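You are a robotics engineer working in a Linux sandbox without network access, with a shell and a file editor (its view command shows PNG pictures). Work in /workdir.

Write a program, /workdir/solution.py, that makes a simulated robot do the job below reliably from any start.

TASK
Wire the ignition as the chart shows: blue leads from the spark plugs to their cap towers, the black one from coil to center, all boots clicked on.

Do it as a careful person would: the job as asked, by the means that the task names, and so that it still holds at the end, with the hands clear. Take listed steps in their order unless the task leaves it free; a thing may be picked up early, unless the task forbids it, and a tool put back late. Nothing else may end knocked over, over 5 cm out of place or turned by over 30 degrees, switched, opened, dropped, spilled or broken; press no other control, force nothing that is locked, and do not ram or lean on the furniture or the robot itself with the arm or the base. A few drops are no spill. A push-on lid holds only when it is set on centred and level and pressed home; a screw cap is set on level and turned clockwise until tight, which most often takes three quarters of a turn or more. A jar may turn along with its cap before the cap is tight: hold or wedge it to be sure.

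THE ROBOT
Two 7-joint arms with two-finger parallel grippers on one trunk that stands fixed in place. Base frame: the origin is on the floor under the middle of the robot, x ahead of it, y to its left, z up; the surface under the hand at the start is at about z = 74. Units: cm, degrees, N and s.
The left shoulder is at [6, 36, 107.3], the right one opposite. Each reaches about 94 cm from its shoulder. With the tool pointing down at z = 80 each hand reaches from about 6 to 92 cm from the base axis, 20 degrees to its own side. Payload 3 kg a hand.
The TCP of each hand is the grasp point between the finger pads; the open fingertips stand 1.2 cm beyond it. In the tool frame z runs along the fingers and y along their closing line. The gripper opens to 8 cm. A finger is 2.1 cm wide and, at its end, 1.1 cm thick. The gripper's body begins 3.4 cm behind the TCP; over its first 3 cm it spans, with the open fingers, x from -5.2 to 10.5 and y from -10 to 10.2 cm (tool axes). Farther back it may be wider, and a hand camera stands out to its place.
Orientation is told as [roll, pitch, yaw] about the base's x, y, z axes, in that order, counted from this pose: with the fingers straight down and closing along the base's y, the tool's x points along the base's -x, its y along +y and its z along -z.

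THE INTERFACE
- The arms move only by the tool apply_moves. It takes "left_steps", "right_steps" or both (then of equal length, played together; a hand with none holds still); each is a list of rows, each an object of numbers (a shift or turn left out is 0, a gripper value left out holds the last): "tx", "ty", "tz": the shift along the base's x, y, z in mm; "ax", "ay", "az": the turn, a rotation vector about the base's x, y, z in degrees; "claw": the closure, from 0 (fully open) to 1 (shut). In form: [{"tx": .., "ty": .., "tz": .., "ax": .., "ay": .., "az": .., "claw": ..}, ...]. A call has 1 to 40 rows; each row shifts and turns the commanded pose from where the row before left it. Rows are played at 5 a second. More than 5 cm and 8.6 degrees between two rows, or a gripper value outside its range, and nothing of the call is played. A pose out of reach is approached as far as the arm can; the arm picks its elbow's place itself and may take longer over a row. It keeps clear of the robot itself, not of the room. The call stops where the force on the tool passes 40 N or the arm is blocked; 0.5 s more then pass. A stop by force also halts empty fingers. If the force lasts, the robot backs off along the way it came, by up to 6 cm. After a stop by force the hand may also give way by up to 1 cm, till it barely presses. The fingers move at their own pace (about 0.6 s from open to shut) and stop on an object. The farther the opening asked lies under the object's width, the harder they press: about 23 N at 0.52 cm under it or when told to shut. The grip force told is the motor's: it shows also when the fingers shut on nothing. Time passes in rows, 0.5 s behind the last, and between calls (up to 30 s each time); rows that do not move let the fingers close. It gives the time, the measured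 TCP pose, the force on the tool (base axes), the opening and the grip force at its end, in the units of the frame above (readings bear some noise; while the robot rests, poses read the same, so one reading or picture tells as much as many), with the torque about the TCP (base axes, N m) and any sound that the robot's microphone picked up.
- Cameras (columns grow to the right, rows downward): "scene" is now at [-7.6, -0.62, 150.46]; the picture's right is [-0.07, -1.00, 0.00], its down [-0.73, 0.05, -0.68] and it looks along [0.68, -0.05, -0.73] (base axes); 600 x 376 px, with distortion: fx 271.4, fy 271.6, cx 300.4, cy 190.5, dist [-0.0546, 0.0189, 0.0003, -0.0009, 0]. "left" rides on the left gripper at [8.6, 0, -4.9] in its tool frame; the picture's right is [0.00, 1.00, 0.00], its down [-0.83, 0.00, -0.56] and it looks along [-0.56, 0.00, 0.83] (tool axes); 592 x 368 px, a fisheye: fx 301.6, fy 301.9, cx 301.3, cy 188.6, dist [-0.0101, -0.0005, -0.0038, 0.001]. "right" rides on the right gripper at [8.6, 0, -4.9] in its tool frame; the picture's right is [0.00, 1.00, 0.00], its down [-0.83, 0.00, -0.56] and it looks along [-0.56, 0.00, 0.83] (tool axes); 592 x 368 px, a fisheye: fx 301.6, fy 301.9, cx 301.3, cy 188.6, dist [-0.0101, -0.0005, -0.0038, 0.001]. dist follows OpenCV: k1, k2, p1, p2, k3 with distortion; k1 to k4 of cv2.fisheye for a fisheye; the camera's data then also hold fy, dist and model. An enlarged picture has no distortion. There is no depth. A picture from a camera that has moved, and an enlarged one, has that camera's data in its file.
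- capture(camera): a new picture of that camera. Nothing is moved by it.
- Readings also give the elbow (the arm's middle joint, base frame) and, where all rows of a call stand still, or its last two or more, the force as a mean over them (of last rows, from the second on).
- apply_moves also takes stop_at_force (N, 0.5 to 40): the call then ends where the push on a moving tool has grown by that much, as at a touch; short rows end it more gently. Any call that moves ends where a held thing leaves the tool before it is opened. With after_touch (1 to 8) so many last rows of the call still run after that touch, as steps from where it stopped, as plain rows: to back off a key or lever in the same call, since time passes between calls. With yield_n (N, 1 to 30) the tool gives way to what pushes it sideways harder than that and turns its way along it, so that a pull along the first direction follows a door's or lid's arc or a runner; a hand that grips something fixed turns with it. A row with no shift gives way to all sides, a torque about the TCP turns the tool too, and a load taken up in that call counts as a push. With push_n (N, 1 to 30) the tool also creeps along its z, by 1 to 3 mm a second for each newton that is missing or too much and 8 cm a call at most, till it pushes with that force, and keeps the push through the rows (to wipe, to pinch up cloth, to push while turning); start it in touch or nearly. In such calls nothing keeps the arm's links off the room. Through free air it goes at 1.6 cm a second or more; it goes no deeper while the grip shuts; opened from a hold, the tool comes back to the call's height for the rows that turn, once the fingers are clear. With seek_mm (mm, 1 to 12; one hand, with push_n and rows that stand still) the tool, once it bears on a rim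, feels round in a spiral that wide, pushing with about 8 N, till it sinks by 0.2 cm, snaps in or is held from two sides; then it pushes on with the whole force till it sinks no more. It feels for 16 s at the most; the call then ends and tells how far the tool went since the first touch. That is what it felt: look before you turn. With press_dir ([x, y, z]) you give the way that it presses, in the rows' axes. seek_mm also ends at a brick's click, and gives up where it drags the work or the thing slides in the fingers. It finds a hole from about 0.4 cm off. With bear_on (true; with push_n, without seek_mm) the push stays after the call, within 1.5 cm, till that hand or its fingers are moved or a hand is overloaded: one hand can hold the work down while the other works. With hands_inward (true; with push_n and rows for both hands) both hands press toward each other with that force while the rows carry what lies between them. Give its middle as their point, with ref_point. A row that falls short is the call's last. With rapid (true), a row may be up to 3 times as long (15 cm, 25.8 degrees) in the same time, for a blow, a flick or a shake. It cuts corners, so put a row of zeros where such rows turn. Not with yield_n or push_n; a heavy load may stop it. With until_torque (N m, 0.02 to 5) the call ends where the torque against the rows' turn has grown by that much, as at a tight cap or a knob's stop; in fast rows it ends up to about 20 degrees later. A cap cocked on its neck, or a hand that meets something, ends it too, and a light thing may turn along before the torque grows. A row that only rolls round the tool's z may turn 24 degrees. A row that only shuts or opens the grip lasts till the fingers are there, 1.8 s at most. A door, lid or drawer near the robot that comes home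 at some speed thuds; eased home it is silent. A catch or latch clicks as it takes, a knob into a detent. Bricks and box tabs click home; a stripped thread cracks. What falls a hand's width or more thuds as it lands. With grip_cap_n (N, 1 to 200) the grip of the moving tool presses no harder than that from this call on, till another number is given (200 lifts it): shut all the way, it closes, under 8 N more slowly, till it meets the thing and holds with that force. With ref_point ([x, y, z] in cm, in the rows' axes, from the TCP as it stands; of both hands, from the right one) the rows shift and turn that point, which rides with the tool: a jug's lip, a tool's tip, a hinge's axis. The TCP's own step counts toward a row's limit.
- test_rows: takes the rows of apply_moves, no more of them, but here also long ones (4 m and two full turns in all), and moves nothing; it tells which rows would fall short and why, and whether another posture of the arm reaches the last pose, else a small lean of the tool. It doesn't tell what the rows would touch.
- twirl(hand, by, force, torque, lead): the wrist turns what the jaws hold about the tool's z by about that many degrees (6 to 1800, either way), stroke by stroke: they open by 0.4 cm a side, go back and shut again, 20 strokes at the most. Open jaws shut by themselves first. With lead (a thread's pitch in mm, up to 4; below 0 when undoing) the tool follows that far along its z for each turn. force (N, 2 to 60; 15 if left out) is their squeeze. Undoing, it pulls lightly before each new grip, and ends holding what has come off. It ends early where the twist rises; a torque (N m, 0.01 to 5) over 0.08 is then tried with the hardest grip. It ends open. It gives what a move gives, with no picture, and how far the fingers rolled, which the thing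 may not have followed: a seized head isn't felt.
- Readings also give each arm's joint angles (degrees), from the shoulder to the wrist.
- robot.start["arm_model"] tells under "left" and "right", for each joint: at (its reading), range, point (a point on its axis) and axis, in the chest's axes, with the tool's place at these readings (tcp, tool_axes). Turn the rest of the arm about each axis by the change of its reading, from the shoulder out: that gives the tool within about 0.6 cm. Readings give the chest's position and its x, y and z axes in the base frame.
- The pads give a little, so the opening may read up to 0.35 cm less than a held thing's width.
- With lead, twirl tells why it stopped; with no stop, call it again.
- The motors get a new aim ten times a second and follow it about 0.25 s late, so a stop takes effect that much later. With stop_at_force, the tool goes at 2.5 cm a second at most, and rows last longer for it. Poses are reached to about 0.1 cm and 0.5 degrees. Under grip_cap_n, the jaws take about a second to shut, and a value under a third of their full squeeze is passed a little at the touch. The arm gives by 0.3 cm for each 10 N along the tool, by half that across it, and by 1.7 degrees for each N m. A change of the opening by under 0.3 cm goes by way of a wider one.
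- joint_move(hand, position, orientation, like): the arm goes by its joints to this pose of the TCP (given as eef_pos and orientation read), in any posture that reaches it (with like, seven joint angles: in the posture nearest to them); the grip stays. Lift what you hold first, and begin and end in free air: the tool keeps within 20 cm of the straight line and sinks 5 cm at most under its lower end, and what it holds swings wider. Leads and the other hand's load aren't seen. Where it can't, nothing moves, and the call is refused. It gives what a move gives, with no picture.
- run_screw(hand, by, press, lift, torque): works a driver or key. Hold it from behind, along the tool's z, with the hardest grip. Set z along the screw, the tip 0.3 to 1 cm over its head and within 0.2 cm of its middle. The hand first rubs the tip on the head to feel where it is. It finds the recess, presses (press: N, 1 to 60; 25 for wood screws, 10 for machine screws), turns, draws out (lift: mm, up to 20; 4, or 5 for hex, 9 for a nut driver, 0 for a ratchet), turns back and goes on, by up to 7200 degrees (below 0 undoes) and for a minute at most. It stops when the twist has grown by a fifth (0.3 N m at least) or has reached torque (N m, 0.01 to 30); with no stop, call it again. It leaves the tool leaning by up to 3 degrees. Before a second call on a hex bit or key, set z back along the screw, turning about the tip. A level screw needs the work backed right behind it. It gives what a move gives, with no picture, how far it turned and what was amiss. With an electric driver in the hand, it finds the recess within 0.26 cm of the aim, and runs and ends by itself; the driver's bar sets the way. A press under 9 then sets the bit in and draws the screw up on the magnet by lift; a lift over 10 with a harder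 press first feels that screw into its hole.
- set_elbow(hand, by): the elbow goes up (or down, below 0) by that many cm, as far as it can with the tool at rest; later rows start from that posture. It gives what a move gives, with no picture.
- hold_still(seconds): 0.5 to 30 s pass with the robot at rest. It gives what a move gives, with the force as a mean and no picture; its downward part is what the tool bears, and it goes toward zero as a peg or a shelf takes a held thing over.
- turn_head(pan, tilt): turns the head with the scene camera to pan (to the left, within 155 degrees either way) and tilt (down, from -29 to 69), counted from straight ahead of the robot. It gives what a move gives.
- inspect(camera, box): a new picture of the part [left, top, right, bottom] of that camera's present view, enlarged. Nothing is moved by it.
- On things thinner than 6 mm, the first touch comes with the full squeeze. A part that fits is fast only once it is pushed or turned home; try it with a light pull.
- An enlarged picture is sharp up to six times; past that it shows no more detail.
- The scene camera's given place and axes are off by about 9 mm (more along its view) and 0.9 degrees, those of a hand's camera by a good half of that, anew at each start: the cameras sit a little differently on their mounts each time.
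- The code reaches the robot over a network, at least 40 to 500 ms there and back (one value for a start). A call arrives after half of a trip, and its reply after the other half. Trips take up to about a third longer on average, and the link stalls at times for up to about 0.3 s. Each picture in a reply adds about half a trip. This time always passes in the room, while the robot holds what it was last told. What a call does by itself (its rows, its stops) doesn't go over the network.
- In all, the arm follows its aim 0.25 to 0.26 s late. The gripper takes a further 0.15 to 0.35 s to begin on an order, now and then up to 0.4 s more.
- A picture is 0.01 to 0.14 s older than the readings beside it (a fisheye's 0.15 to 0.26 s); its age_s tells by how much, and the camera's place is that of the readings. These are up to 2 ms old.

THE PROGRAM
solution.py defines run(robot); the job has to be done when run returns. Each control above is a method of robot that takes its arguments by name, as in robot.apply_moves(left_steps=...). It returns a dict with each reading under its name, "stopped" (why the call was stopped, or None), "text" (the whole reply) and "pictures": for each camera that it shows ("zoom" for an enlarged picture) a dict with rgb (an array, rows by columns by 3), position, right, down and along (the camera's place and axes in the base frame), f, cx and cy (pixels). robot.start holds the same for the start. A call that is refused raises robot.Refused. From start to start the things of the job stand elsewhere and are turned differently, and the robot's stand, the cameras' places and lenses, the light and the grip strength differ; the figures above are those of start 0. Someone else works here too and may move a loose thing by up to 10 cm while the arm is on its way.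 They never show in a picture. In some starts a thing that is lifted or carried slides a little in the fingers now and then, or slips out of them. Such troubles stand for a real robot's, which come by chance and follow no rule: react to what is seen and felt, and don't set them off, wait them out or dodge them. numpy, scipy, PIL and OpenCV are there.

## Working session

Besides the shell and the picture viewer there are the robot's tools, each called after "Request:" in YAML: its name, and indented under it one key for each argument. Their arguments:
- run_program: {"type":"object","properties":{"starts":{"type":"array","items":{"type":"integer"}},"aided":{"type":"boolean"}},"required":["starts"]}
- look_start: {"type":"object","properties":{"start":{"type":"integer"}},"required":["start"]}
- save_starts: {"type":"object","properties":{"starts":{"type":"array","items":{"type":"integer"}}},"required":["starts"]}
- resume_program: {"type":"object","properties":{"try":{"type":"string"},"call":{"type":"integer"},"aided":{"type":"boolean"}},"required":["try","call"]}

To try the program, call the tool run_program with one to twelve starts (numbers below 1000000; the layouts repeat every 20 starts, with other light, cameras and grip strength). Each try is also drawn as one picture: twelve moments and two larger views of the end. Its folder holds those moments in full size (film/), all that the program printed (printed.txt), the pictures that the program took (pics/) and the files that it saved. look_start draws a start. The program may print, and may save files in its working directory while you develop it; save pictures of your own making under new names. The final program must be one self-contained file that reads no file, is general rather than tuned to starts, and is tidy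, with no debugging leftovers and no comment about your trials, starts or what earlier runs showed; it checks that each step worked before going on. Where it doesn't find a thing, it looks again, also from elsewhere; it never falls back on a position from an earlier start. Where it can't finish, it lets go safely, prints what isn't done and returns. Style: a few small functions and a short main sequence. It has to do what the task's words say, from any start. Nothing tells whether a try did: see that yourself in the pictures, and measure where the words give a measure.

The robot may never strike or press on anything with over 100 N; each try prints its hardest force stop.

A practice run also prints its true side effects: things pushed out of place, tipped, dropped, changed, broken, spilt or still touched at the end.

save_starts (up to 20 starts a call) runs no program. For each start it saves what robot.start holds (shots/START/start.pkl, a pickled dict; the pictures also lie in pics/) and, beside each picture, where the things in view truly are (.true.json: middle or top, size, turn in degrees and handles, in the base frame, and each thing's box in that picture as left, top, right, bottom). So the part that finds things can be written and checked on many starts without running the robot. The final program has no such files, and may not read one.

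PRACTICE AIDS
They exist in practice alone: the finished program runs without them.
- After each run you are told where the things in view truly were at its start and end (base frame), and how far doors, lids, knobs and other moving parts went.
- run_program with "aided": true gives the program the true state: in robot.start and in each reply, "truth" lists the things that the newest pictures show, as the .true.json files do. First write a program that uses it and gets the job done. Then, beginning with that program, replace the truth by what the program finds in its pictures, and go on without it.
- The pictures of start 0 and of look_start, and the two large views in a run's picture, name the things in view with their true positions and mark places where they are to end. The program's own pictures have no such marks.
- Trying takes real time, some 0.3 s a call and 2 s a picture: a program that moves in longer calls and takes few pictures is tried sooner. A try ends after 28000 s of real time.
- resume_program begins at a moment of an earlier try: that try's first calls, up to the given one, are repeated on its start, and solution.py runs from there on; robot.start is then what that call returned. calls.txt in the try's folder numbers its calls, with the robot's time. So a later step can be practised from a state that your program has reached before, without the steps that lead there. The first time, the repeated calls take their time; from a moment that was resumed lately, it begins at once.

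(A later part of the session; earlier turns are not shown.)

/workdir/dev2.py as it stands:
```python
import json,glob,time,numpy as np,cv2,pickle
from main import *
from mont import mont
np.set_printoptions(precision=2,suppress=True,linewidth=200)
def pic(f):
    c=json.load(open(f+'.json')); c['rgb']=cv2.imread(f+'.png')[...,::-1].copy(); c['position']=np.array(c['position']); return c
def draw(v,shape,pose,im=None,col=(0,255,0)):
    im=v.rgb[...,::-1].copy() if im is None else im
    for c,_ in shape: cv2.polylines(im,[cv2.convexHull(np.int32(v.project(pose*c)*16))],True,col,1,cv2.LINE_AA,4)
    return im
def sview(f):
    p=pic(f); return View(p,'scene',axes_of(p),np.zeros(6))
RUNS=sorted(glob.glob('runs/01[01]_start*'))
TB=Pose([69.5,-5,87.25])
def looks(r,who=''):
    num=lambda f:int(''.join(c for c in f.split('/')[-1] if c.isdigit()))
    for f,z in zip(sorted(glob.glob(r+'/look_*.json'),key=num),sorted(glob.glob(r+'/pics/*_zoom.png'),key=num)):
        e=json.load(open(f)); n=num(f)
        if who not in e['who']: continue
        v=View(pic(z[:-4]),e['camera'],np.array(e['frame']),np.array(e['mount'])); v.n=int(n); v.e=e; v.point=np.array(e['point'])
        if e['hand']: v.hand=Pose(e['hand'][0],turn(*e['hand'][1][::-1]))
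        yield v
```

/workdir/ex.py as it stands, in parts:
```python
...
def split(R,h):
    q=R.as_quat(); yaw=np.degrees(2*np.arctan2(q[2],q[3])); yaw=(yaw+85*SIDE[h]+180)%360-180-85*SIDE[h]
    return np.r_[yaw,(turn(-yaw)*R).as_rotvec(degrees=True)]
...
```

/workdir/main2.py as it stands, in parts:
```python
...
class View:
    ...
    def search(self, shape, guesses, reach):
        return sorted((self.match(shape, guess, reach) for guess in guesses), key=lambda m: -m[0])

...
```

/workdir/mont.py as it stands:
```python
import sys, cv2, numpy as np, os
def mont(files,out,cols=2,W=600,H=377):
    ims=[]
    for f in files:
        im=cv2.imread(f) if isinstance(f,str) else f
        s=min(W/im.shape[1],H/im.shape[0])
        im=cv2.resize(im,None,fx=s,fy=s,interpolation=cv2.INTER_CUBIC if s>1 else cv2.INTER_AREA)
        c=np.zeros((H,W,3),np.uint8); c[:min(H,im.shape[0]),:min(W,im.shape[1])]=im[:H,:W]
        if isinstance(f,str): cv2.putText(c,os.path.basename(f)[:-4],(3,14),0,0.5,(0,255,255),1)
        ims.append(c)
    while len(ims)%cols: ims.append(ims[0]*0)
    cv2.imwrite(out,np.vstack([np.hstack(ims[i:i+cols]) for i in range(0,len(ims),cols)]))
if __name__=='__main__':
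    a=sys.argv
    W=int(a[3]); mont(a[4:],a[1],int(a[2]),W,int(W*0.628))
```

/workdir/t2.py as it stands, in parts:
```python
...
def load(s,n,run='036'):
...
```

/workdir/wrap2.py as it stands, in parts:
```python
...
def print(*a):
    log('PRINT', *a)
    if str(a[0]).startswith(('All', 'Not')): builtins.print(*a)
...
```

View /workdir/runs/046_start6607/film.png

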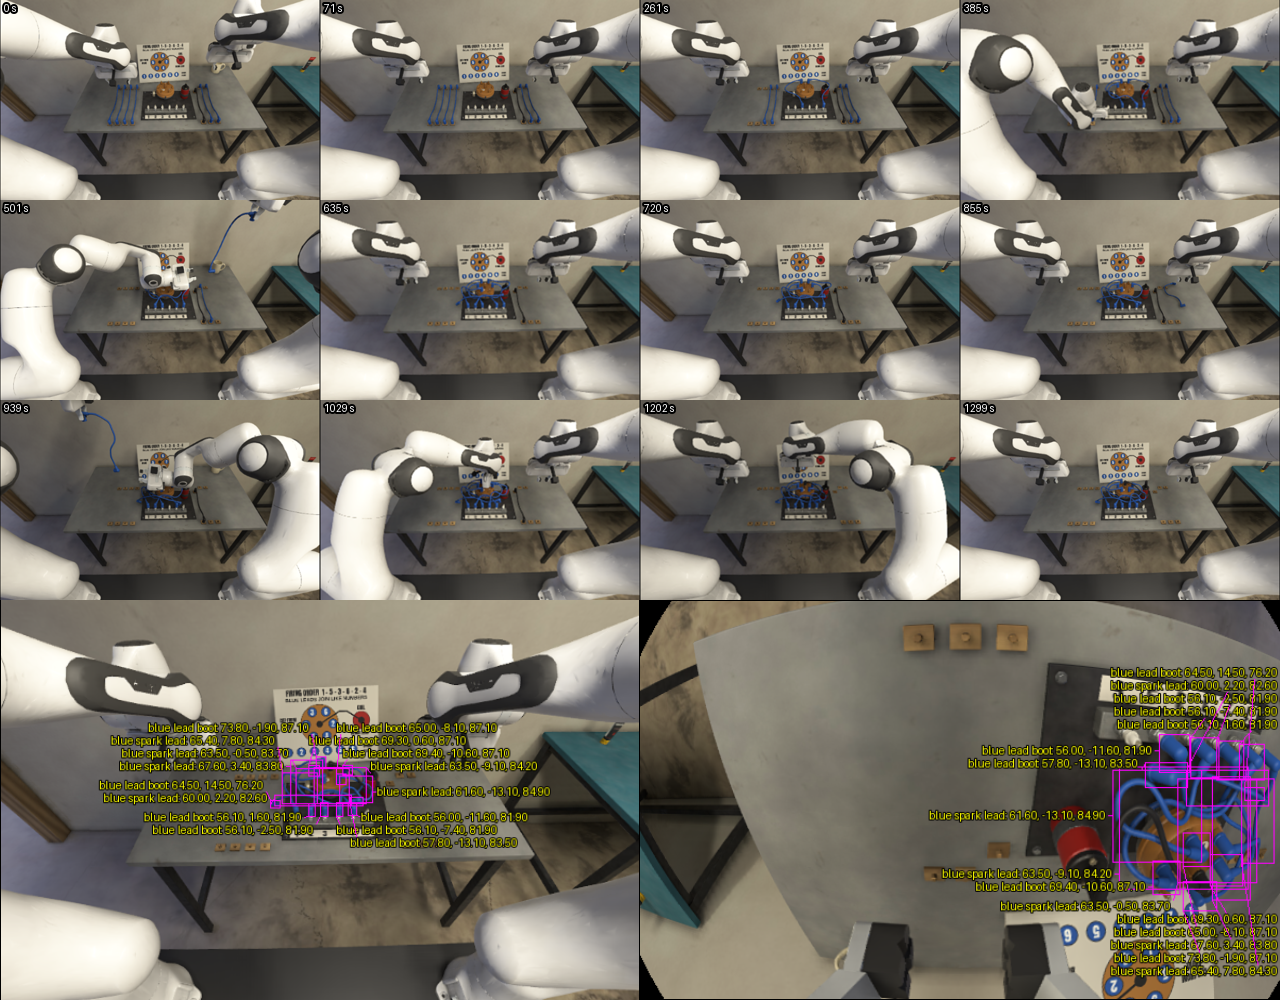

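```bash
cd /workdir && awk '$2>=540 && $2<=860' runs/046_start6607/calls.txt | awk '{printf "%s:%s:%s ", $1,$2,substr($4,1,7)} END {print ""}' | cut -c1-3500; ls runs/046_start6607/pics | grep zoom.png | tr '\n' ' '; cat runs/046_start6607/printed.txt | cut -c1-200; cat runs/046_start6607/pics/$(ls runs/046_start6607/pics | grep zoom.json | sed -n 50p) | head -c 600
```

```text
375:541.1:joint_m 376:545.2:apply_m 377:546.0:apply_m 378:547.1:hold_st 379:547.3:capture 380:547.5:inspect 381:549.8:apply_m 382:552.4:apply_m 383:554.0:apply_m 384:554.8:apply_m 385:559.0:apply_m 386:560.2:joint_m 387:561.3:hold_st 388:561.4:capture 389:561.6:inspect 390:562.8:hold_st 391:563.0:capture 392:563.1:inspect 393:564.4:hold_st 394:564.5:capture 395:564.7:inspect 396:565.6:apply_m 397:567.7:apply_m 398:568.8:hold_st 399:568.9:capture 400:569.1:inspect 401:573.5:apply_m 402:574.8:apply_m 403:575.9:hold_st 404:576.0:capture 405:576.2:inspect 406:577.5:apply_m 407:579.2:apply_m 408:580.6:apply_m 409:582.5:apply_m 410:589.7:apply_m 411:591.0:apply_m 412:597.4:apply_m 413:598.5:hold_st 414:598.6:capture 415:598.8:inspect 416:600.0:hold_st 417:600.2:capture 418:600.4:inspect 419:605.6:apply_m 420:606.6:apply_m 421:608.3:apply_m 422:610.1:apply_m 423:613.6:apply_m 424:614.7:hold_st 425:614.8:capture 426:615.0:inspect 427:617.0:hold_st 428:617.1:capture 429:617.3:inspect 430:620.6:apply_m 431:621.5:apply_m 432:622.7:apply_m 433:625.3:apply_m 434:626.2:joint_m 435:630.4:apply_m 436:631.7:apply_m 437:634.9:apply_m 438:635.9:joint_m 439:637.0:hold_st 440:637.1:capture 441:637.3:inspect 442:638.5:hold_st 443:638.7:capture 444:638.9:inspect 445:640.3:hold_st 446:640.5:capture 447:640.7:inspect 448:642.7:apply_m 449:646.5:apply_m 450:647.7:hold_st 451:647.8:capture 452:648.0:inspect 453:651.7:apply_m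 454:652.9:hold_st 455:653.0:capture 456:653.1:inspect 457:655.2:apply_m 458:656.4:hold_st 459:656.5:capture 460:656.7:inspect 461:659.2:apply_m 462:660.3:hold_st 463:660.4:capture 464:660.6:inspect 465:661.7:apply_m 466:666.7:apply_m 467:667.9:joint_m 468:669.5:apply_m 469:672.4:apply_m 470:673.5:hold_st 471:673.6:capture 472:673.8:inspect 473:677.4:apply_m 474:678.6:hold_st 475:678.7:capture 476:678.9:inspect 477:680.9:apply_m 478:682.1:hold_st 479:682.2:capture 480:682.4:inspect 481:684.9:apply_m 482:686.0:hold_st 483:686.2:capture 484:686.3:inspect 485:687.4:apply_m 486:692.6:apply_m 487:693.7:joint_m 488:696.5:apply_m 489:699.7:apply_m 490:702.8:apply_m 491:704.2:apply_m 492:706.1:apply_m 493:707.9:apply_m 494:710.5:apply_m 495:714.4:apply_m 496:715.2:joint_m 497:716.4:hold_st 498:716.5:capture 499:716.7:inspect 500:717.9:hold_st 501:718.0:capture 502:718.2:inspect 503:719.7:hold_st 504:719.8:capture 505:720.0:inspect 506:721.6:apply_m 507:725.4:apply_m 508:726.6:hold_st 509:726.7:capture 510:726.9:inspect 511:730.6:apply_m 512:731.7:hold_st 513:731.8:capture 514:732.0:inspect 515:734.1:apply_m 516:735.2:hold_st 517:735.4:capture 518:735.5:inspect 519:738.0:apply_m 520:739.2:hold_st 521:739.3:capture 522:739.5:inspect 523:740.6:apply_m 524:745.6:apply_m 525:746.8:joint_m 526:748.4:apply_m 527:751.3:apply_m 528:752.4:hold_st 529:752.5:capture 530:752.7:inspect 531:756.4:apply_m 532:757.5:hold_st 533:757.6:capture 534:757.8:inspect 535:759.9:apply_m 536:761.0:hold_st 537:761.1:capture 538:761.3:inspect 539:763.8:apply_m 540:764.9:hold_st 541:765.0:capture 542:765.2:inspect 543:766.3:apply_m 544:771.3:apply_m 545:772.5:joint_m 546:775.5:apply_m 547:778.3:apply_m 548:781.3:apply_m 549:782.8:apply_m 550:784.6:apply_m 551:799.0:apply_m 552:815.3:apply_m 553:831.4:apply_m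 554:848.0:apply_m 555:849.2:apply_m 556:852.8:apply_m 557:853.7:joint_m 558:854.9:hold_st 559:855.0:capture 560:855.2:inspect 561:856.4:hold_st 562:856.5:capture 563:856.7:inspect 564:857.6:apply_m 565:860.0:apply_m 
010_zoom.png 013_zoom.png 019_zoom.png 024_zoom.png 030_zoom.png 036_zoom.png 046_zoom.png 052_zoom.png 058_zoom.png 064_zoom.png 071_zoom.png 074_zoom.png 077_zoom.png 080_zoom.png 085_zoom.png 092_zoom.png 105_zoom.png 108_zoom.png 118_zoom.png 121_zoom.png 127_zoom.png 140_zoom.png 150_zoom.png 153_zoom.png 156_zoom.png 161_zoom.png 167_zoom.png 178_zoom.png 182_zoom.png 191_zoom.png 194_zoom.png 199_zoom.png 212_zoom.png 222_zoom.png 225_zoom.png 228_zoom.png 233_zoom.png 238_zoom.png 250_zoom.png 253_zoom.png 262_zoom.png 265_zoom.png 270_zoom.png 282_zoom.png 292_zoom.png 295_zoom.png 298_zoom.png 303_zoom.png 308_zoom.png 319_zoom.png 322_zoom.png 330_zoom.png 333_zoom.png 339_zoom.png 351_zoom.png 360_zoom.png 363_zoom.png 366_zoom.png 371_zoom.png 376_zoom.png 387_zoom.png 390_zoom.png 398_zoom.png 401_zoom.png 407_zoom.png 418_zoom.png 428_zoom.png 431_zoom.png 434_zoom.png 439_zoom.png 444_zoom.png 455_zoom.png 458_zoom.png 466_zoom.png 469_zoom.png 482_zoom.png 485_zoom.png 488_zoom.png 493_zoom.png 497_zoom.png 501_zoom.png 505_zoom.png 513_zoom.png 518_zoom.png 522_zoom.png 526_zoom.png 542_zoom.png 545_zoom.png 548_zoom.png 553_zoom.png 557_zoom.png 561_zoom.png 565_zoom.png 573_zoom.png 577_zoom.png 582_zoom.png 586_zoom.png 606_zoom.png 609_zoom.png 614_zoom.png 619_zoom.png 629_zoom.png 632_zoom.png 640_zoom.png 655_zoom.png 659_zoom.png 663_zoom.png 666_zoom.png 670_zoom.png 673_zoom.png 677_zoom.png 680_zoom.png 688_zoom.png 691_zoom.png 696_zoom.png 708_zoom.png 717_zoom.png 720_zoom.png 723_zoom.png 728_zoom.png 733_zoom.png 743_zoom.png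 746_zoom.png 754_zoom.png 757_zoom.png 762_zoom.png 773_zoom.png 845_zoom.png 849_zoom.png 856_zoom.png lead 4: the right hand lost its boot
lead 4: the left hand lost its boot
lead 4: stopped in row 3 (right hand): the force on the tool changed by as much as was asked; the commanded pose now lies on the row's line, as far along as the tool got
lead 4: the right hand needs a better grip
Not done: lead 6
{"position": [58.03, 5.64, 94.67], "right": [-1.0, -0.0038, -0.0046], "down": [-0.0005, -0.7118, 0.7024], "along": [-0.0058, 0.7024, 0.7118], "f": 345.1, "cx": 299.9, "cy": 318.6, "age_s": 0.225}
```

```bash
cd /workdir && python3 - <<'EOF'
import cv2, numpy as np
from mont import mont
ims=[]
for n in (428,482,542,606,493,497,513,526,553,573,586,845):
    im=cv2.imread(f'runs/046_start6607/pics/{n:03d}_zoom.png')
    if n in (428,482,542,606):
        h,w=im.shape[:2]; im=im[int(h*.2):int(h*.75),int(w*.22):int(w*.78)]
    im=cv2.resize(im,None,fx=480/im.shape[1],fy=480/im.shape[1],interpolation=cv2.INTER_CUBIC)[:480]
    cv2.putText(im,str(n),(3,18),0,.6,(0,255,255),2); ims.append(im)
mont(ims,'m.jpg',4,480,480)
EOF
```

```text
(no output)
```

View /workdir/m.jpg

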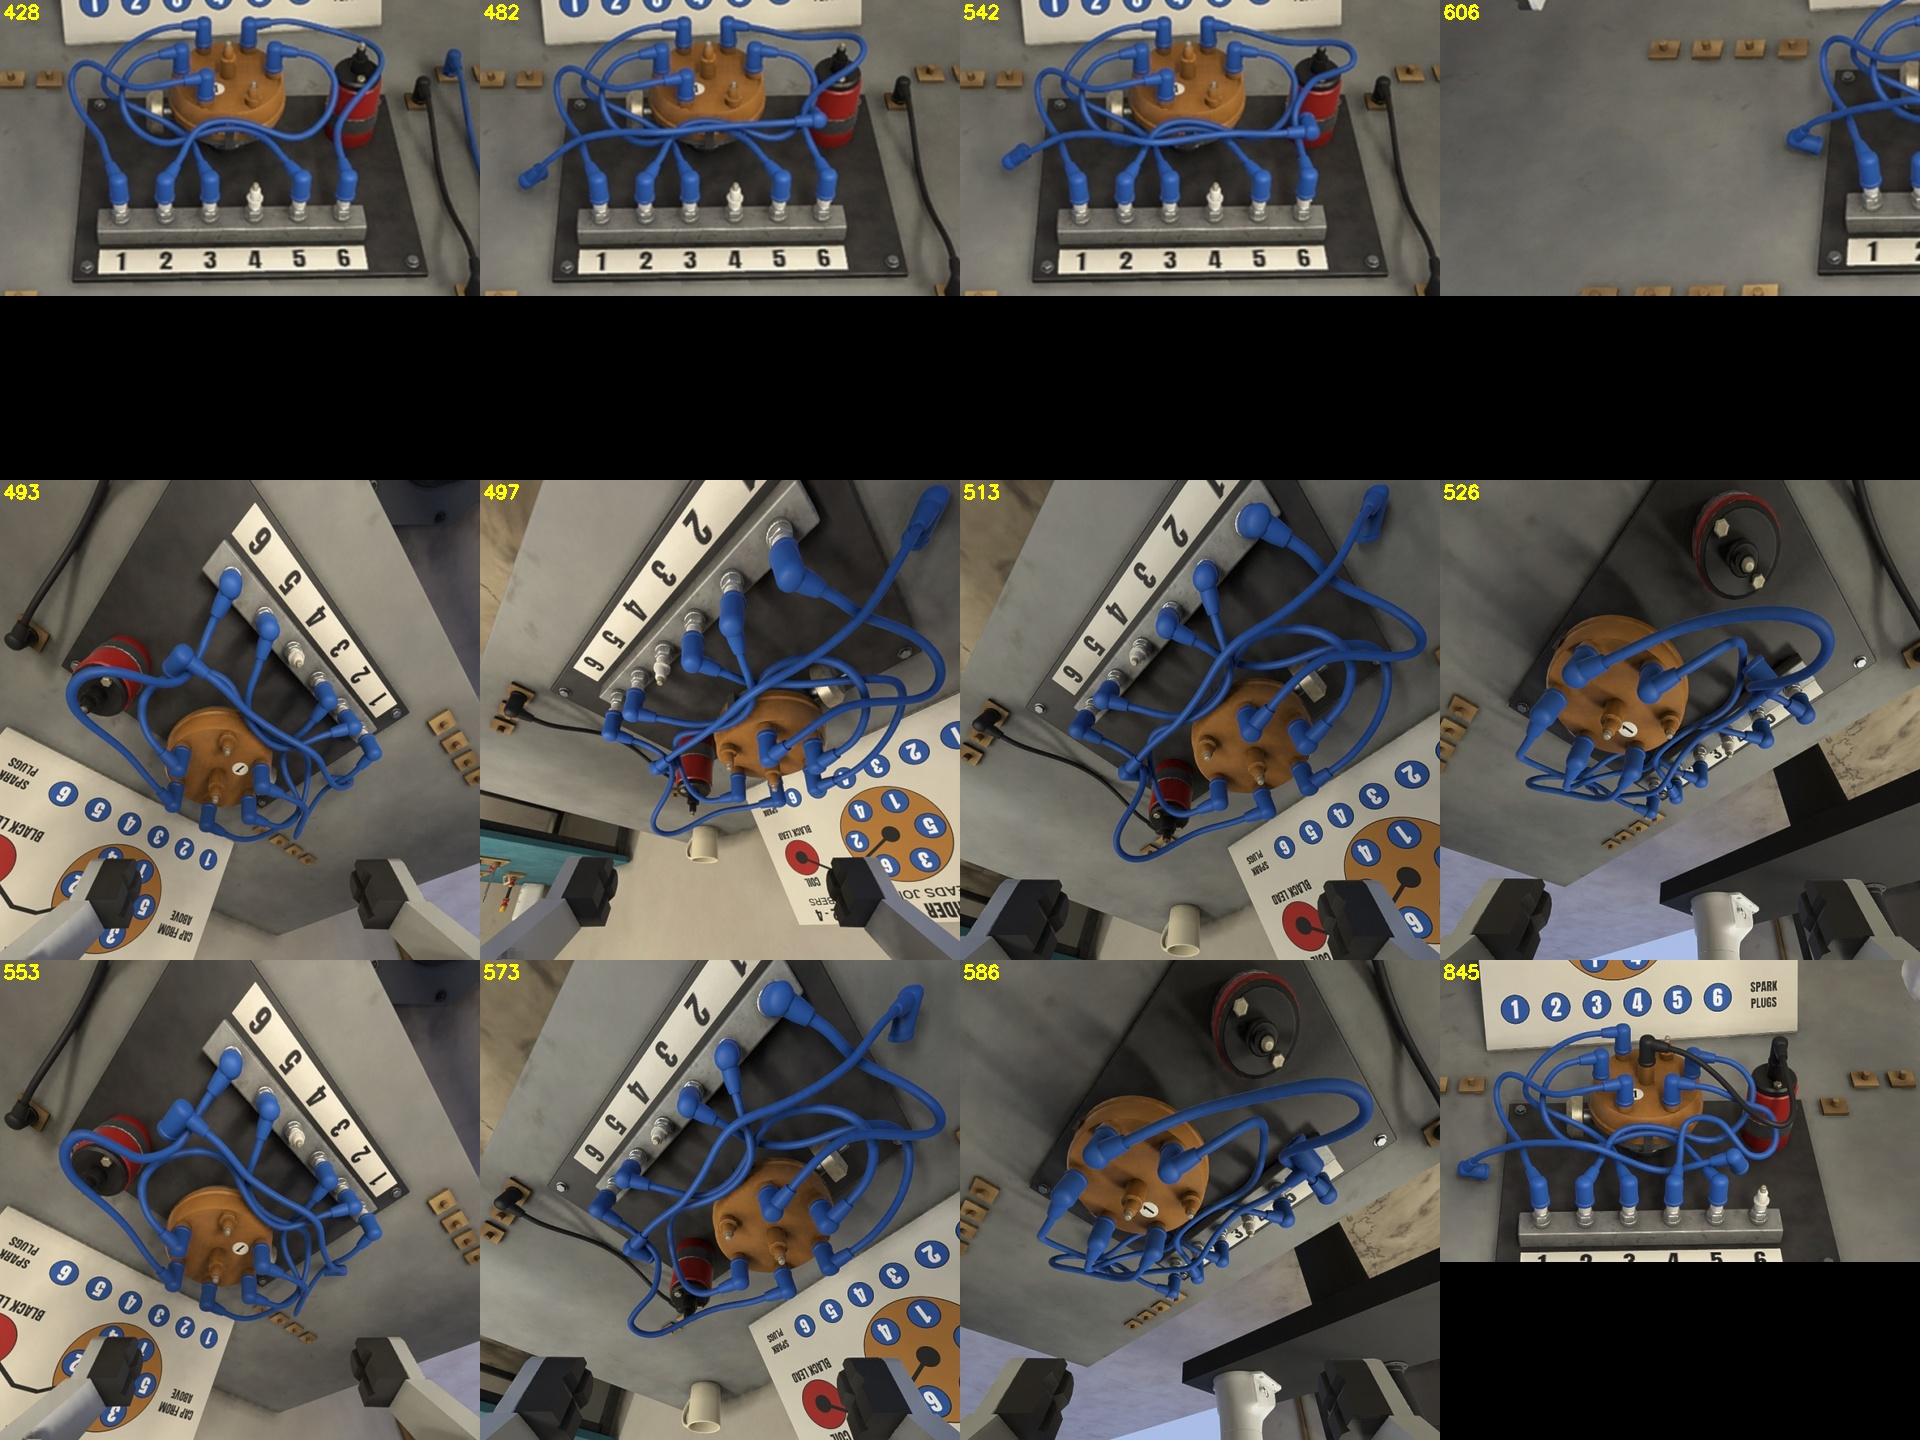

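```bash
cd /workdir && python3 - <<'EOF'
import glob, cv2
from mont import mont
S='6001 6102 6203 6304 6405 6506 6708 6809 6910 7011 7112'.split()
ims=[]
for s in S:
    f=sorted(glob.glob(f'runs/046_start{s}/pics/*_zoom.png'))
    import json
    sc=[x for x in f[-3:] if json.load(open(x[:-3]+'json'))['position'][0]<10][-1]
    im=cv2.imread(sc); im=cv2.resize(im,None,fx=640/im.shape[1],fy=640/im.shape[1],interpolation=cv2.INTER_CUBIC)[:420]
    cv2.putText(im,s+' '+sc[-12:-9],(3,18),0,.6,(0,255,255),2); ims.append(im)
mont(ims,'m.jpg',3,640,420)
EOF
ls *.py | tr '\n' ' '; echo; for d in runs/0[0-3]*_start* runs/046*; do [ -f $d/printed.txt ] && grep -q "lost" $d/printed.txt && echo $d $(grep -E "lost|Not|All" $d/printed.txt | cut -c1-45 | tr '\n' '|' | cut -c1-220); done; ls runs/04[2-4]*/cloud_*.npz | wc -l
```

```text
cases.py clicks.py dev.py dev2.py dev3.py endm.py ev.py ex.py ex2.py ex3.py ex3body.py exhead.py exhead2.py exp1.py fault.py fault2.py fault3.py fits.py geo.py hv.py k2.py k3.py k4.py k5.py kin.py logs.py m2.py m3.py main.py main2.py main2_044.py main2_046.py main2_before_fix.py main_v18.py main_v20.py main_v21.py main_v22.py main_v23.py main_v24.py main_v25.py main_v26.py mock.py mont.py see.py solution.py t1.py t10.py t11.py t12.py t13.py t14.py t15.py t16.py t17.py t18.py t19.py t2.py t20.py t21.py t22.py t23.py t24.py t3.py t4.py t5.py t6.py t7.py t8.py t9.py t_new.py tpress.py vis.py wrap.py wrap2.py xlib.py 
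runs/018_start1 lead 3: the right hand lost its boot|lead 6: the left hand lost its boot|lead 5: the left hand lost its boot|lead 2: the left hand lost its boot|lead 1: the left hand lost its boot|Not done: lead 4, coil lead|
runs/018_start10 lead 3: the left hand lost its boot|lead 6: the left hand lost its boot|lead 5: the right hand lost its boot|lead 2: the left hand lost its boot|Not done: lead 1, lead 4, coil lead|
runs/018_start2 lead 3: the left hand lost its boot|lead 6: the left hand lost its boot|lead 5: the right hand lost its boot|lead 2: the right hand lost its boot|lead 1: the right hand lost its boot|Not done: lead 1, lead 4, coil lead|
runs/018_start4 lead 3: the right hand lost its boot|lead 6: the left hand lost its boot|lead 5: the right hand lost its boot|lead 2: the left hand lost its boot|lead 1: the right hand lost its boot|Not done: lead 1, lead 4, coil lead|
runs/018_start5 lead 3: the left hand lost its boot|lead 6: the left hand lost its boot|lead 5: the right hand lost its boot|lead 5: the left hand lost its boot|lead 2: the left hand lost its boot|Not done: lead 1, lead 4, coil lead|
runs/018_start6 lead 3: the left hand lost its boot|lead 6: the left hand lost its boot|lead 5: the right hand lost its boot|lead 2: the left hand lost its boot|lead 2: the right hand lost its boot|lead 1: the right hand lost its boot|N
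runs/018_start8 lead 3: the left hand lost its boot|lead 6: the right hand lost its boot|Not done: lead 5, lead 2, lead 1, lead 4, coi|
runs/018_start9 lead 3: the left hand lost its boot|lead 6: the left hand lost its boot|lead 5: the right hand lost its boot|lead 5: the right hand lost its boot|lead 2: the right hand lost its boot|lead 1: the right hand lost its boot|
runs/028_start40 lead 2: the left hand lost its boot|All seven leads are clicked on.|
runs/031_start2111 lead 3: the left hand lost its boot|All seven leads are clicked on.|
runs/031_start2818 lead 2: the left hand lost its boot|All seven leads are clicked on.|
runs/035_start4203 lead 3: the right hand lost its boot|lead 3: the left hand lost its boot|Not done: lead 4, coil lead, the last check|
runs/035_start4304 lead 3: the left hand lost its boot|All seven leads are clicked on.|
runs/046_start6607 lead 4: the right hand lost its boot|lead 4: the left hand lost its boot|Not done: lead 6|
72
```

View /workdir/m.jpg

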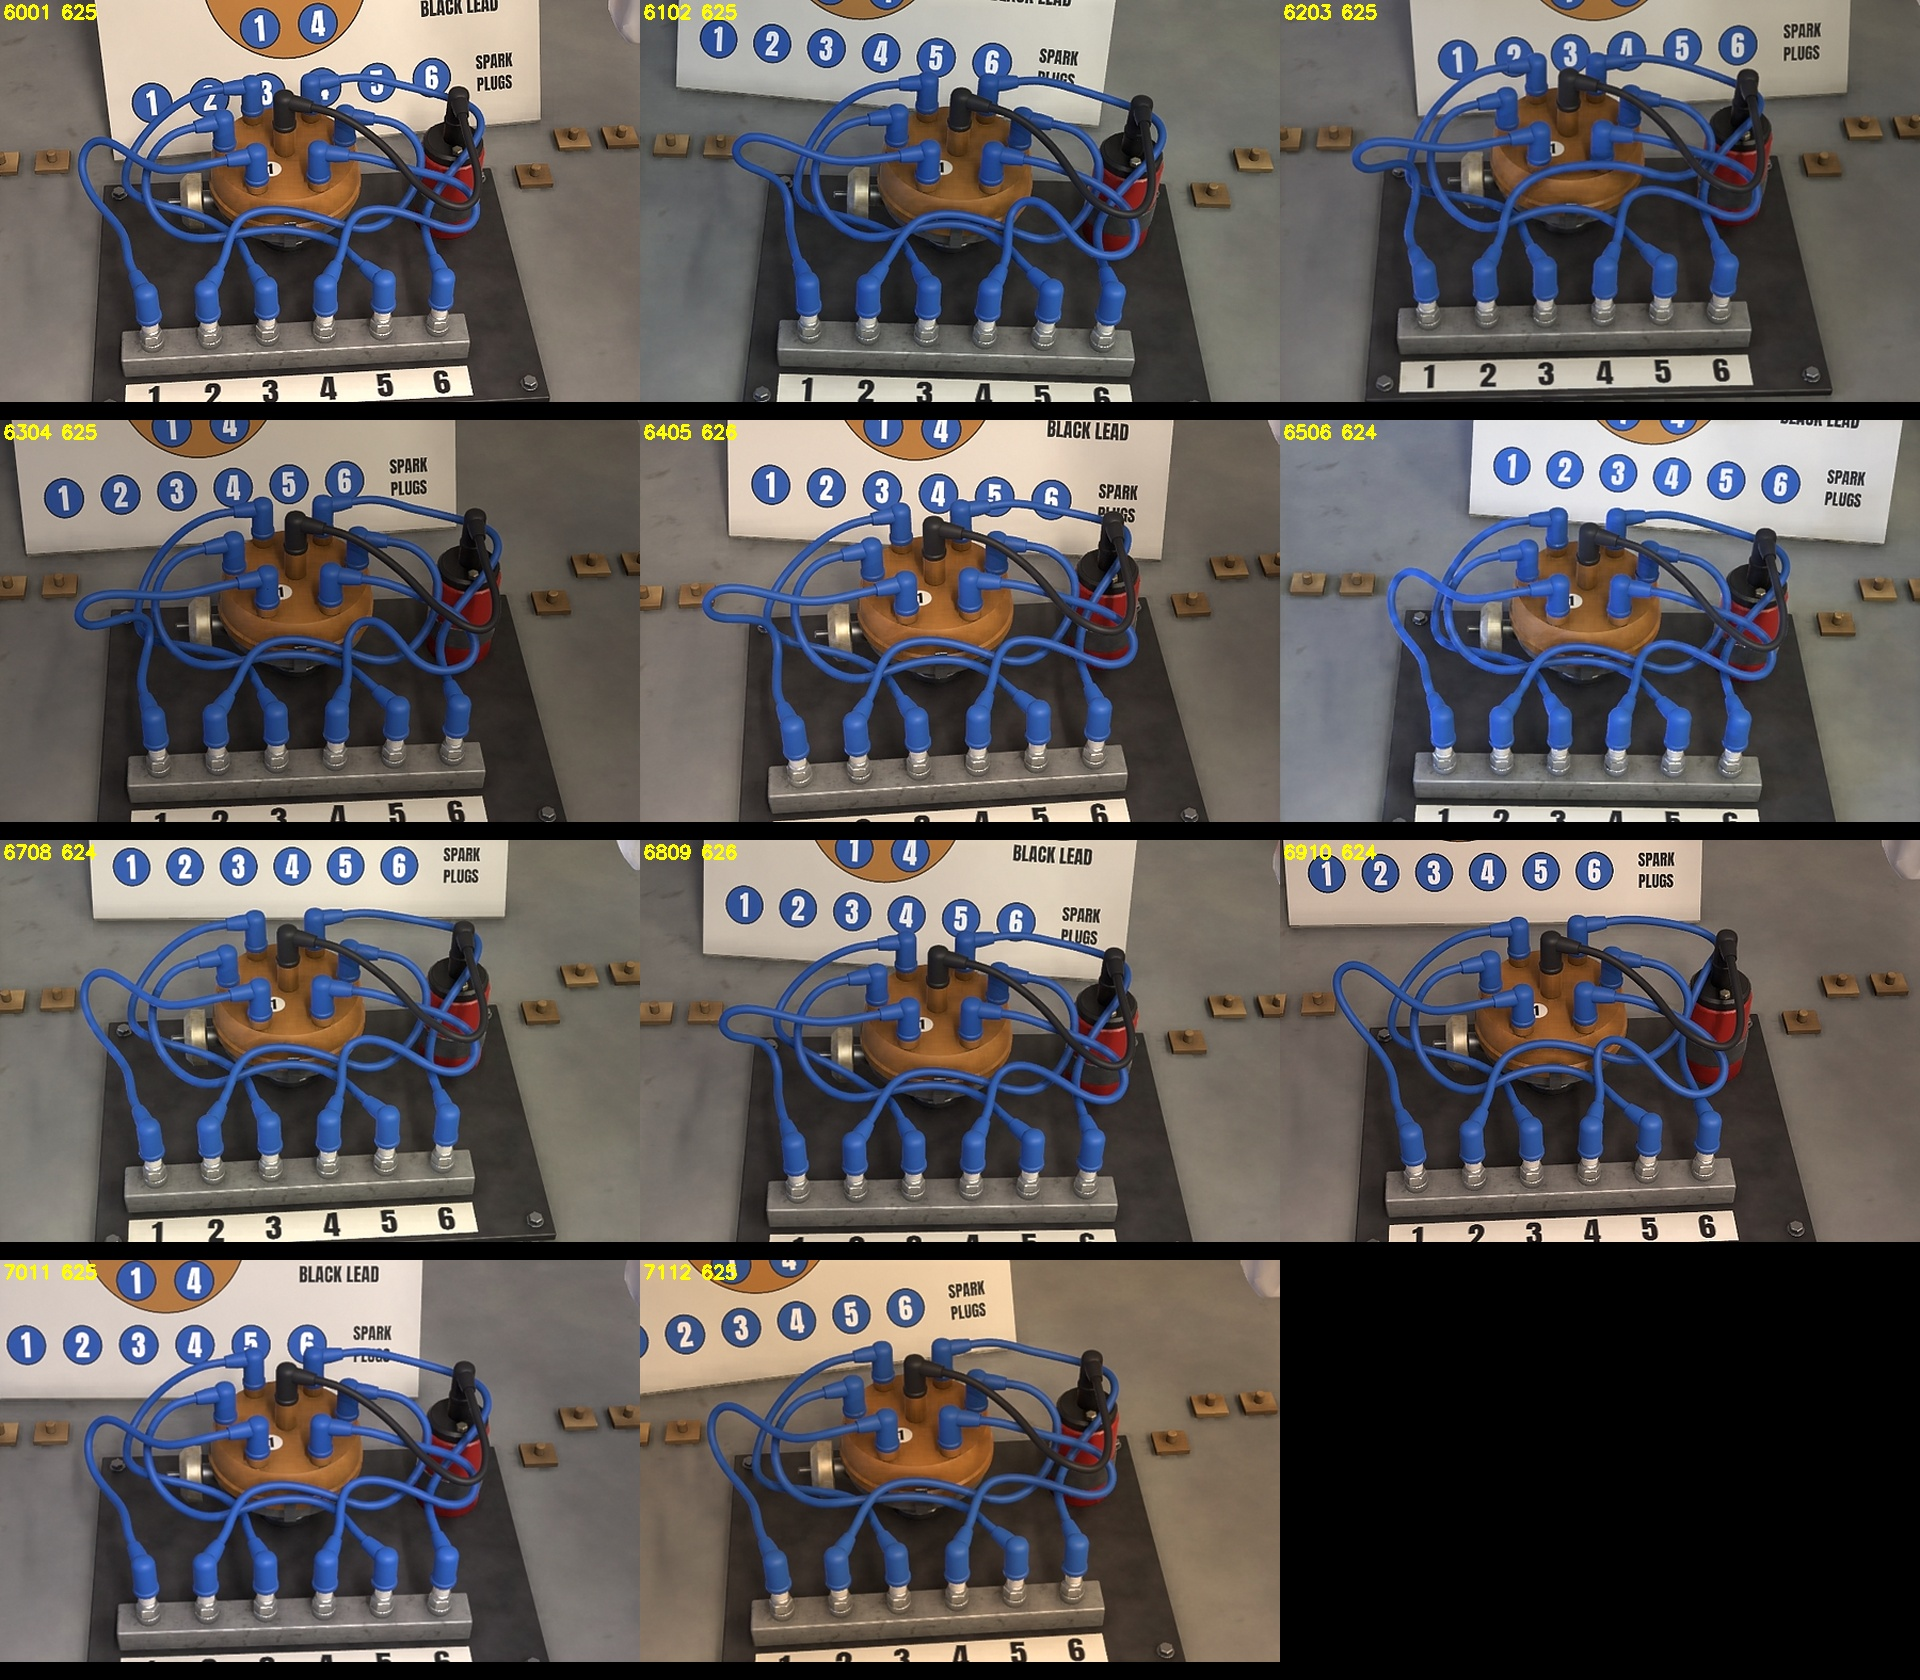

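```bash
cd /workdir; cat cases.py | head -40; echo ------; cat t24.py | head -50; echo -----; grep -h -E "pop" runs/04[2-4]*/out.txt | sed -e "s/[(),']//g" | cut -c1-220; echo; grep -H -E "pick_cable|lay_out" runs/04[2-4]*/out.txt | grep "stopped in row" | sed -e "s/[(),']//g" -e 's/runs.//' -e 's/.out.txt//' | cut -c1-150
```

```text
import json, glob, numpy as np
CASES=((1,1143),(2,715),(3,169),(4,319),(5,400),(7,426),(8,169),(9,287))
out={}
for s,n in CASES:
    r=f'runs/036_start{s}'
    m={}
    for f in sorted(glob.glob(r+'/look_*.json'),key=lambda f:int(f.split('_')[-1][:-5]))[-30:]:
        e=json.load(open(f)); m[e['camera']]=e['mount']
    b=np.load(r+'/cloud_%03d.npz'%n)['board']
    line=[l for l in open(r+'/calls.txt') if l.split()[0]==str(n)][0]
    lead=None
    for l in open(r+'/out.txt'):
        if l.startswith('LEAD'): lead=l.strip()
        if l.startswith('#') and int(l.split()[0][1:])>n: break
    print(s,n,line.strip(),lead,len(m))
    out[s]=dict(n=n,mounts=m,board=b.tolist(),lead=lead)
json.dump(out,open('cases.json','w'))
------
from dev2 import *
import re
E=[]
for r in sorted(glob.glob('runs/027_start*')):
    L=open(r+'/out.txt').read(); coil=int(re.search(r'#(\d+)',L.split('LEAD coil')[1])[1]) if 'LEAD coil' in L else 1e9
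    old={int(n):(float(s),np.array(p.split(),float),np.array(a.split(),float)) for n,s,p,a in re.findall(r'FIT (\d+) pick \S+ score (\S+) \[(.*?)\] \[(.*?)\]',L)}
    for v in looks(r,'pick'):
        if v.e['who']!='pick' or old[v.n][0]<=.55: continue
        place=v.point; c='black' if v.n>coil else 'blue'
        g=[Pose(place + (Z if abs(roll) < 90 else -Z), turn(yaw, 0, roll)) for roll in range(-135, 136, 45) for yaw in range(0, 360, 15)]
        b=v.boot(g,3,c); o=Pose(old[v.n][1],turn(*old[v.n][2][::-1])); d=b.gap(o) if b else (9,99); E.append(d)
        if d[0]>.4 or d[1]>6: print(r[-2:],v.n,old[v.n],b and (b.at,b.turned.as_euler('xyz',degrees=True).round()))
print(len(E),np.percentile(E,[50,90,100],axis=0))
-----
#603 894.3 unplug r [55.43 1.84 85.41] [0 -9 -20] [1 0 0] 1.69 44 heard: pop
#326 593.0 unplug r [55.53 1.76 85.27] [1 -9 -25] [0 0 0] 1.72 39 heard: pop
#329 527.0 unplug l [55.71 -11.61 85.18] [0 -7 19] [0 0 0] 1.71 39 heard: pop
#487 816.6 unplug l [55.22 -12.01 85.53] [-1 -10 38] [0 0 0] 1.83 26 heard: pop
#681 945.1 draw_up<_draw<pick_cable<lay_out<lay_out r [60.26 -6.2 91.98] [0 0 60] [0 0 0] 0.62 42 heard: pop
#685 955.8 pick_cable<lay_out<lay_out r [65.1 -8.96 110.92] [0 0 60] [1 0 0] 0.62 42 heard: pop
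#430 543.0 pick_cable<lay_out<lay_out l [68.48 3.01 91.78] [0 0 -45] [-1 0 1] 0.6 39 heard: pop
#418 648.8 unplug r [55.43 -16.56 85.32] [0 -8 8] [0 1 0] 1.72 32 heard: pop
#260 334.7 unplug r [55.6 -16.66 85.41] [0 -6 10] [-1 -1 0] 1.72 30 heard: pop
#297 483.5 unplug r [55.71 -16.42 85.5] [0 -8 8] [-1 0 -1] 1.73 27 heard: pop
```

```bash
cd /workdir && grep -H -E "(pick_cable|lay_out)" runs/04[2-4]*/out.txt | sed -e "s/[(),']//g" -e 's/runs.//' -e 's/.out.txt//' | python3 -c "
import sys,re
for l in sys.stdin:
    m=re.search(r'([lr]) \[([^\]]*)\] \[([^\]]*)\] \[([^\]]*)\]',l)
    if m and (max(abs(int(v)) for v in m.group(4).split())>2 or 'heard' in l): print(l.strip()[:170].replace('<lay_out<lay_out',''))
"; cat dev2.py | head -40; ls runs/044_start26 | head -30 | tr '\n' ' '; grep -E "FELL|PINCHES" runs/044_start26/out.txt
```

```text
042_start10:#340 487.9 pick_cable r [67.94 -8.36 87.64] [-1 0 -60] [-5 -2 2] 0.68 22
042_start10:#345 493.1 pick_cable r [67.91 -8.29 93.14] [0 0 -60] [-2 2 -4] 0.65 22
042_start11:#122 135.8 pick_cable r [60.64 -33.78 82.65] [0 0 0] [-4 0 -7] 0.59 44
042_start12:#122 130.8 pick_cable r [59.97 -33.86 82.49] [0 0 0] [-3 1 -6] 0.63 28
042_start12:#372 477.3 pick_cable r [63.13 -9.46 110.98] [0 0 60] [0 1 -3] 0.64 28
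042_start12:#373 480.2 lay_out<lay_out r [63.08 -9.5 114.9] [0 1 60] [0 3 -11] 0.64 28
042_start13:#396 762.9 lay_out<lay_out r [79.12 -47.02 79.29] [0 0 0] [-1 1 4] 0.59 39
042_start14:#122 165.9 pick_cable r [62.49 -38.48 83.25] [0 0 0] [-1 -1 -7] 0.63 42
043_start21:#247 461.6 lay_out<lay_out l [58.02 37.04 122.24] [0 0 0] [0 0 -1] 0.61 39 heard: thud
043_start22:#643 1014.0 pick_cable r [61.27 -19.9 81.5] [0 0 30] [1 0 6] 3.5 0
043_start22:#649 1030.9 pick_cable r [60.35 -17.76 110.6] [0 1 30] [-1 3 -8] 0.6 41
043_start23:#562 928.0 pick_cable r [68.08 -14.63 89.34] [0 0 -75] [-1 -1 4] 2.02 0
043_start23:#563 929.6 pick_cable r [68.12 -14.6 89.26] [0 0 -75] [1 -1 3] 0.65 40
043_start26:#117 123.6 pick_cable r [48.96 -29.3 78.06] [0 0 -15] [1 -4 1] 1.0 38
043_start26:#429 609.0 pick_cable r [59.27 -8.18 105.5] [0 0 -90] [0 -3 -9] 0.61 38
043_start27:#122 161.5 pick_cable l [68.8 26.29 82.54] [0 0 0] [8 -1 -7] 0.62 26
043_start27:#302 451.1 pick_cable l [67.0 -3.78 86.18] [0 0 -45] [2 4 2] 2.62 0
043_start27:#303 452.6 pick_cable l [67.24 -3.61 86.12] [0 0 -46] [9 5 1] 0.63 26
043_start28:#556 789.3 pick_cable r [63.91 -7.83 110.72] [0 0 -90] [0 -1 -10] 0.6 42
043_start28:#617 866.4 draw_up<_draw<pick_cable r [60.81 -6.84 93.62] [0 0 30] [-2 5 -7] 0.62 42
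043_start28:#621 869.5 pick_cable r [60.12 -6.43 94.41] [1 0 31] [-1 5 -8] 0.62 42
043_start28:#681 945.1 draw_up<_draw<pick_cable r [60.26 -6.2 91.98] [0 0 60] [0 0 0] 0.62 42 heard: pop
043_start28:#685 955.8 pick_cable r [65.1 -8.96 110.92] [0 0 60] [1 0 0] 0.62 42 heard: pop
043_start28:#826 1184.0 pick_cable r [73.58 -45.91 75.74] [0 0 -60] [1 0 4] 1.73 0
043_start28:#827 1185.4 pick_cable r [73.6 -45.95 75.86] [0 0 -60] [-3 -1 8] 0.01 31
043_start29:#118 130.8 draw_up<_draw<pick_cable r [54.9 -29.01 79.15] [0 0 0] [-5 1 -5] 0.64 31
044_start26:#362 462.9 draw_up<_draw<pick_cable l [60.43 4.77 91.42] [0 0 -75] [-1 -2 -4] 0.6 39
044_start26:#366 465.8 pick_cable l [60.09 4.38 92.3] [-1 1 -76] [-2 -4 -9] 0.6 39
044_start26:#426 540.3 draw_up<_draw<pick_cable l [68.63 2.96 90.67] [0 0 -45] [5 -6 -6] 0.6 39
044_start26:#430 543.0 pick_cable l [68.48 3.01 91.78] [0 0 -45] [-1 0 1] 0.6 39 heard: pop
044_start27:#117 152.4 pick_cable l [48.5 26.1 77.95] [0 0 0] [3 0 0] 1.05 26
044_start30:#118 131.2 draw_up<_draw<pick_cable l [54.15 30.86 79.3] [0 0 0] [-5 0 -4] 0.64 34
044_start31:#122 136.3 pick_cable r [61.96 -33.98 83.46] [0 0 0] [2 0 -12] 0.66 30
import json,glob,time,numpy as np,cv2,pickle
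from main import *
from mont import mont
np.set_printoptions(precision=2,suppress=True,linewidth=200)
def pic(f):
    c=json.load(open(f+'.json')); c['rgb']=cv2.imread(f+'.png')[...,::-1].copy(); c['position']=np.array(c['position']); return c
def draw(v,shape,pose,im=None,col=(0,255,0)):
    im=v.rgb[...,::-1].copy() if im is None else im
    for c,_ in shape: cv2.polylines(im,[cv2.convexHull(np.int32(v.project(pose*c)*16))],True,col,1,cv2.LINE_AA,4)
    return im
def sview(f):
    p=pic(f); return View(p,'scene',axes_of(p),np.zeros(6))
RUNS=sorted(glob.glob('runs/01[01]_start*'))
TB=Pose([69.5,-5,87.25])
def looks(r,who=''):
    num=lambda f:int(''.join(c for c in f.split('/')[-1] if c.isdigit()))
    for f,z in zip(sorted(glob.glob(r+'/look_*.json'),key=num),sorted(glob.glob(r+'/pics/*_zoom.png'),key=num)):
        e=json.load(open(f)); n=num(f)
        if who not in e['who']: continue
        v=View(pic(z[:-4]),e['camera'],np.array(e['frame']),np.array(e['mount'])); v.n=int(n); v.e=e; v.point=np.array(e['point'])
        if e['hand']: v.hand=Pose(e['hand'][0],turn(*e['hand'][1][::-1]))
        yield v
cab_113.jpg cab_357.jpg cab_421.jpg calls.txt cloud_113.npz cloud_357.npz cloud_421.npz film film.png fit_133.jpg fit_138.jpg fit_148.jpg fit_159.jpg fit_162.jpg fit_167.jpg fit_178.jpg fit_198.jpg fit_203.jpg fit_213.jpg fit_224.jpg fit_227.jpg fit_232.jpg fit_243.jpg fit_263.jpg fit_268.jpg fit_278.jpg fit_289.jpg fit_292.jpg held_362.jpg held_426.jpg    FELL 67 0 before 64
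   PINCHES 113 5982 384 1446 4.9s
   FELL 308 239 before 252
   FELL 311 239 before 252
   PINCHES 357 15802 1870 269 7.4s
   FELL 372 252 before 252
   FELL 375 252 before 252
   PINCHES 421 15731 1954 296 5.5s
   FELL 436 222 before 252
```

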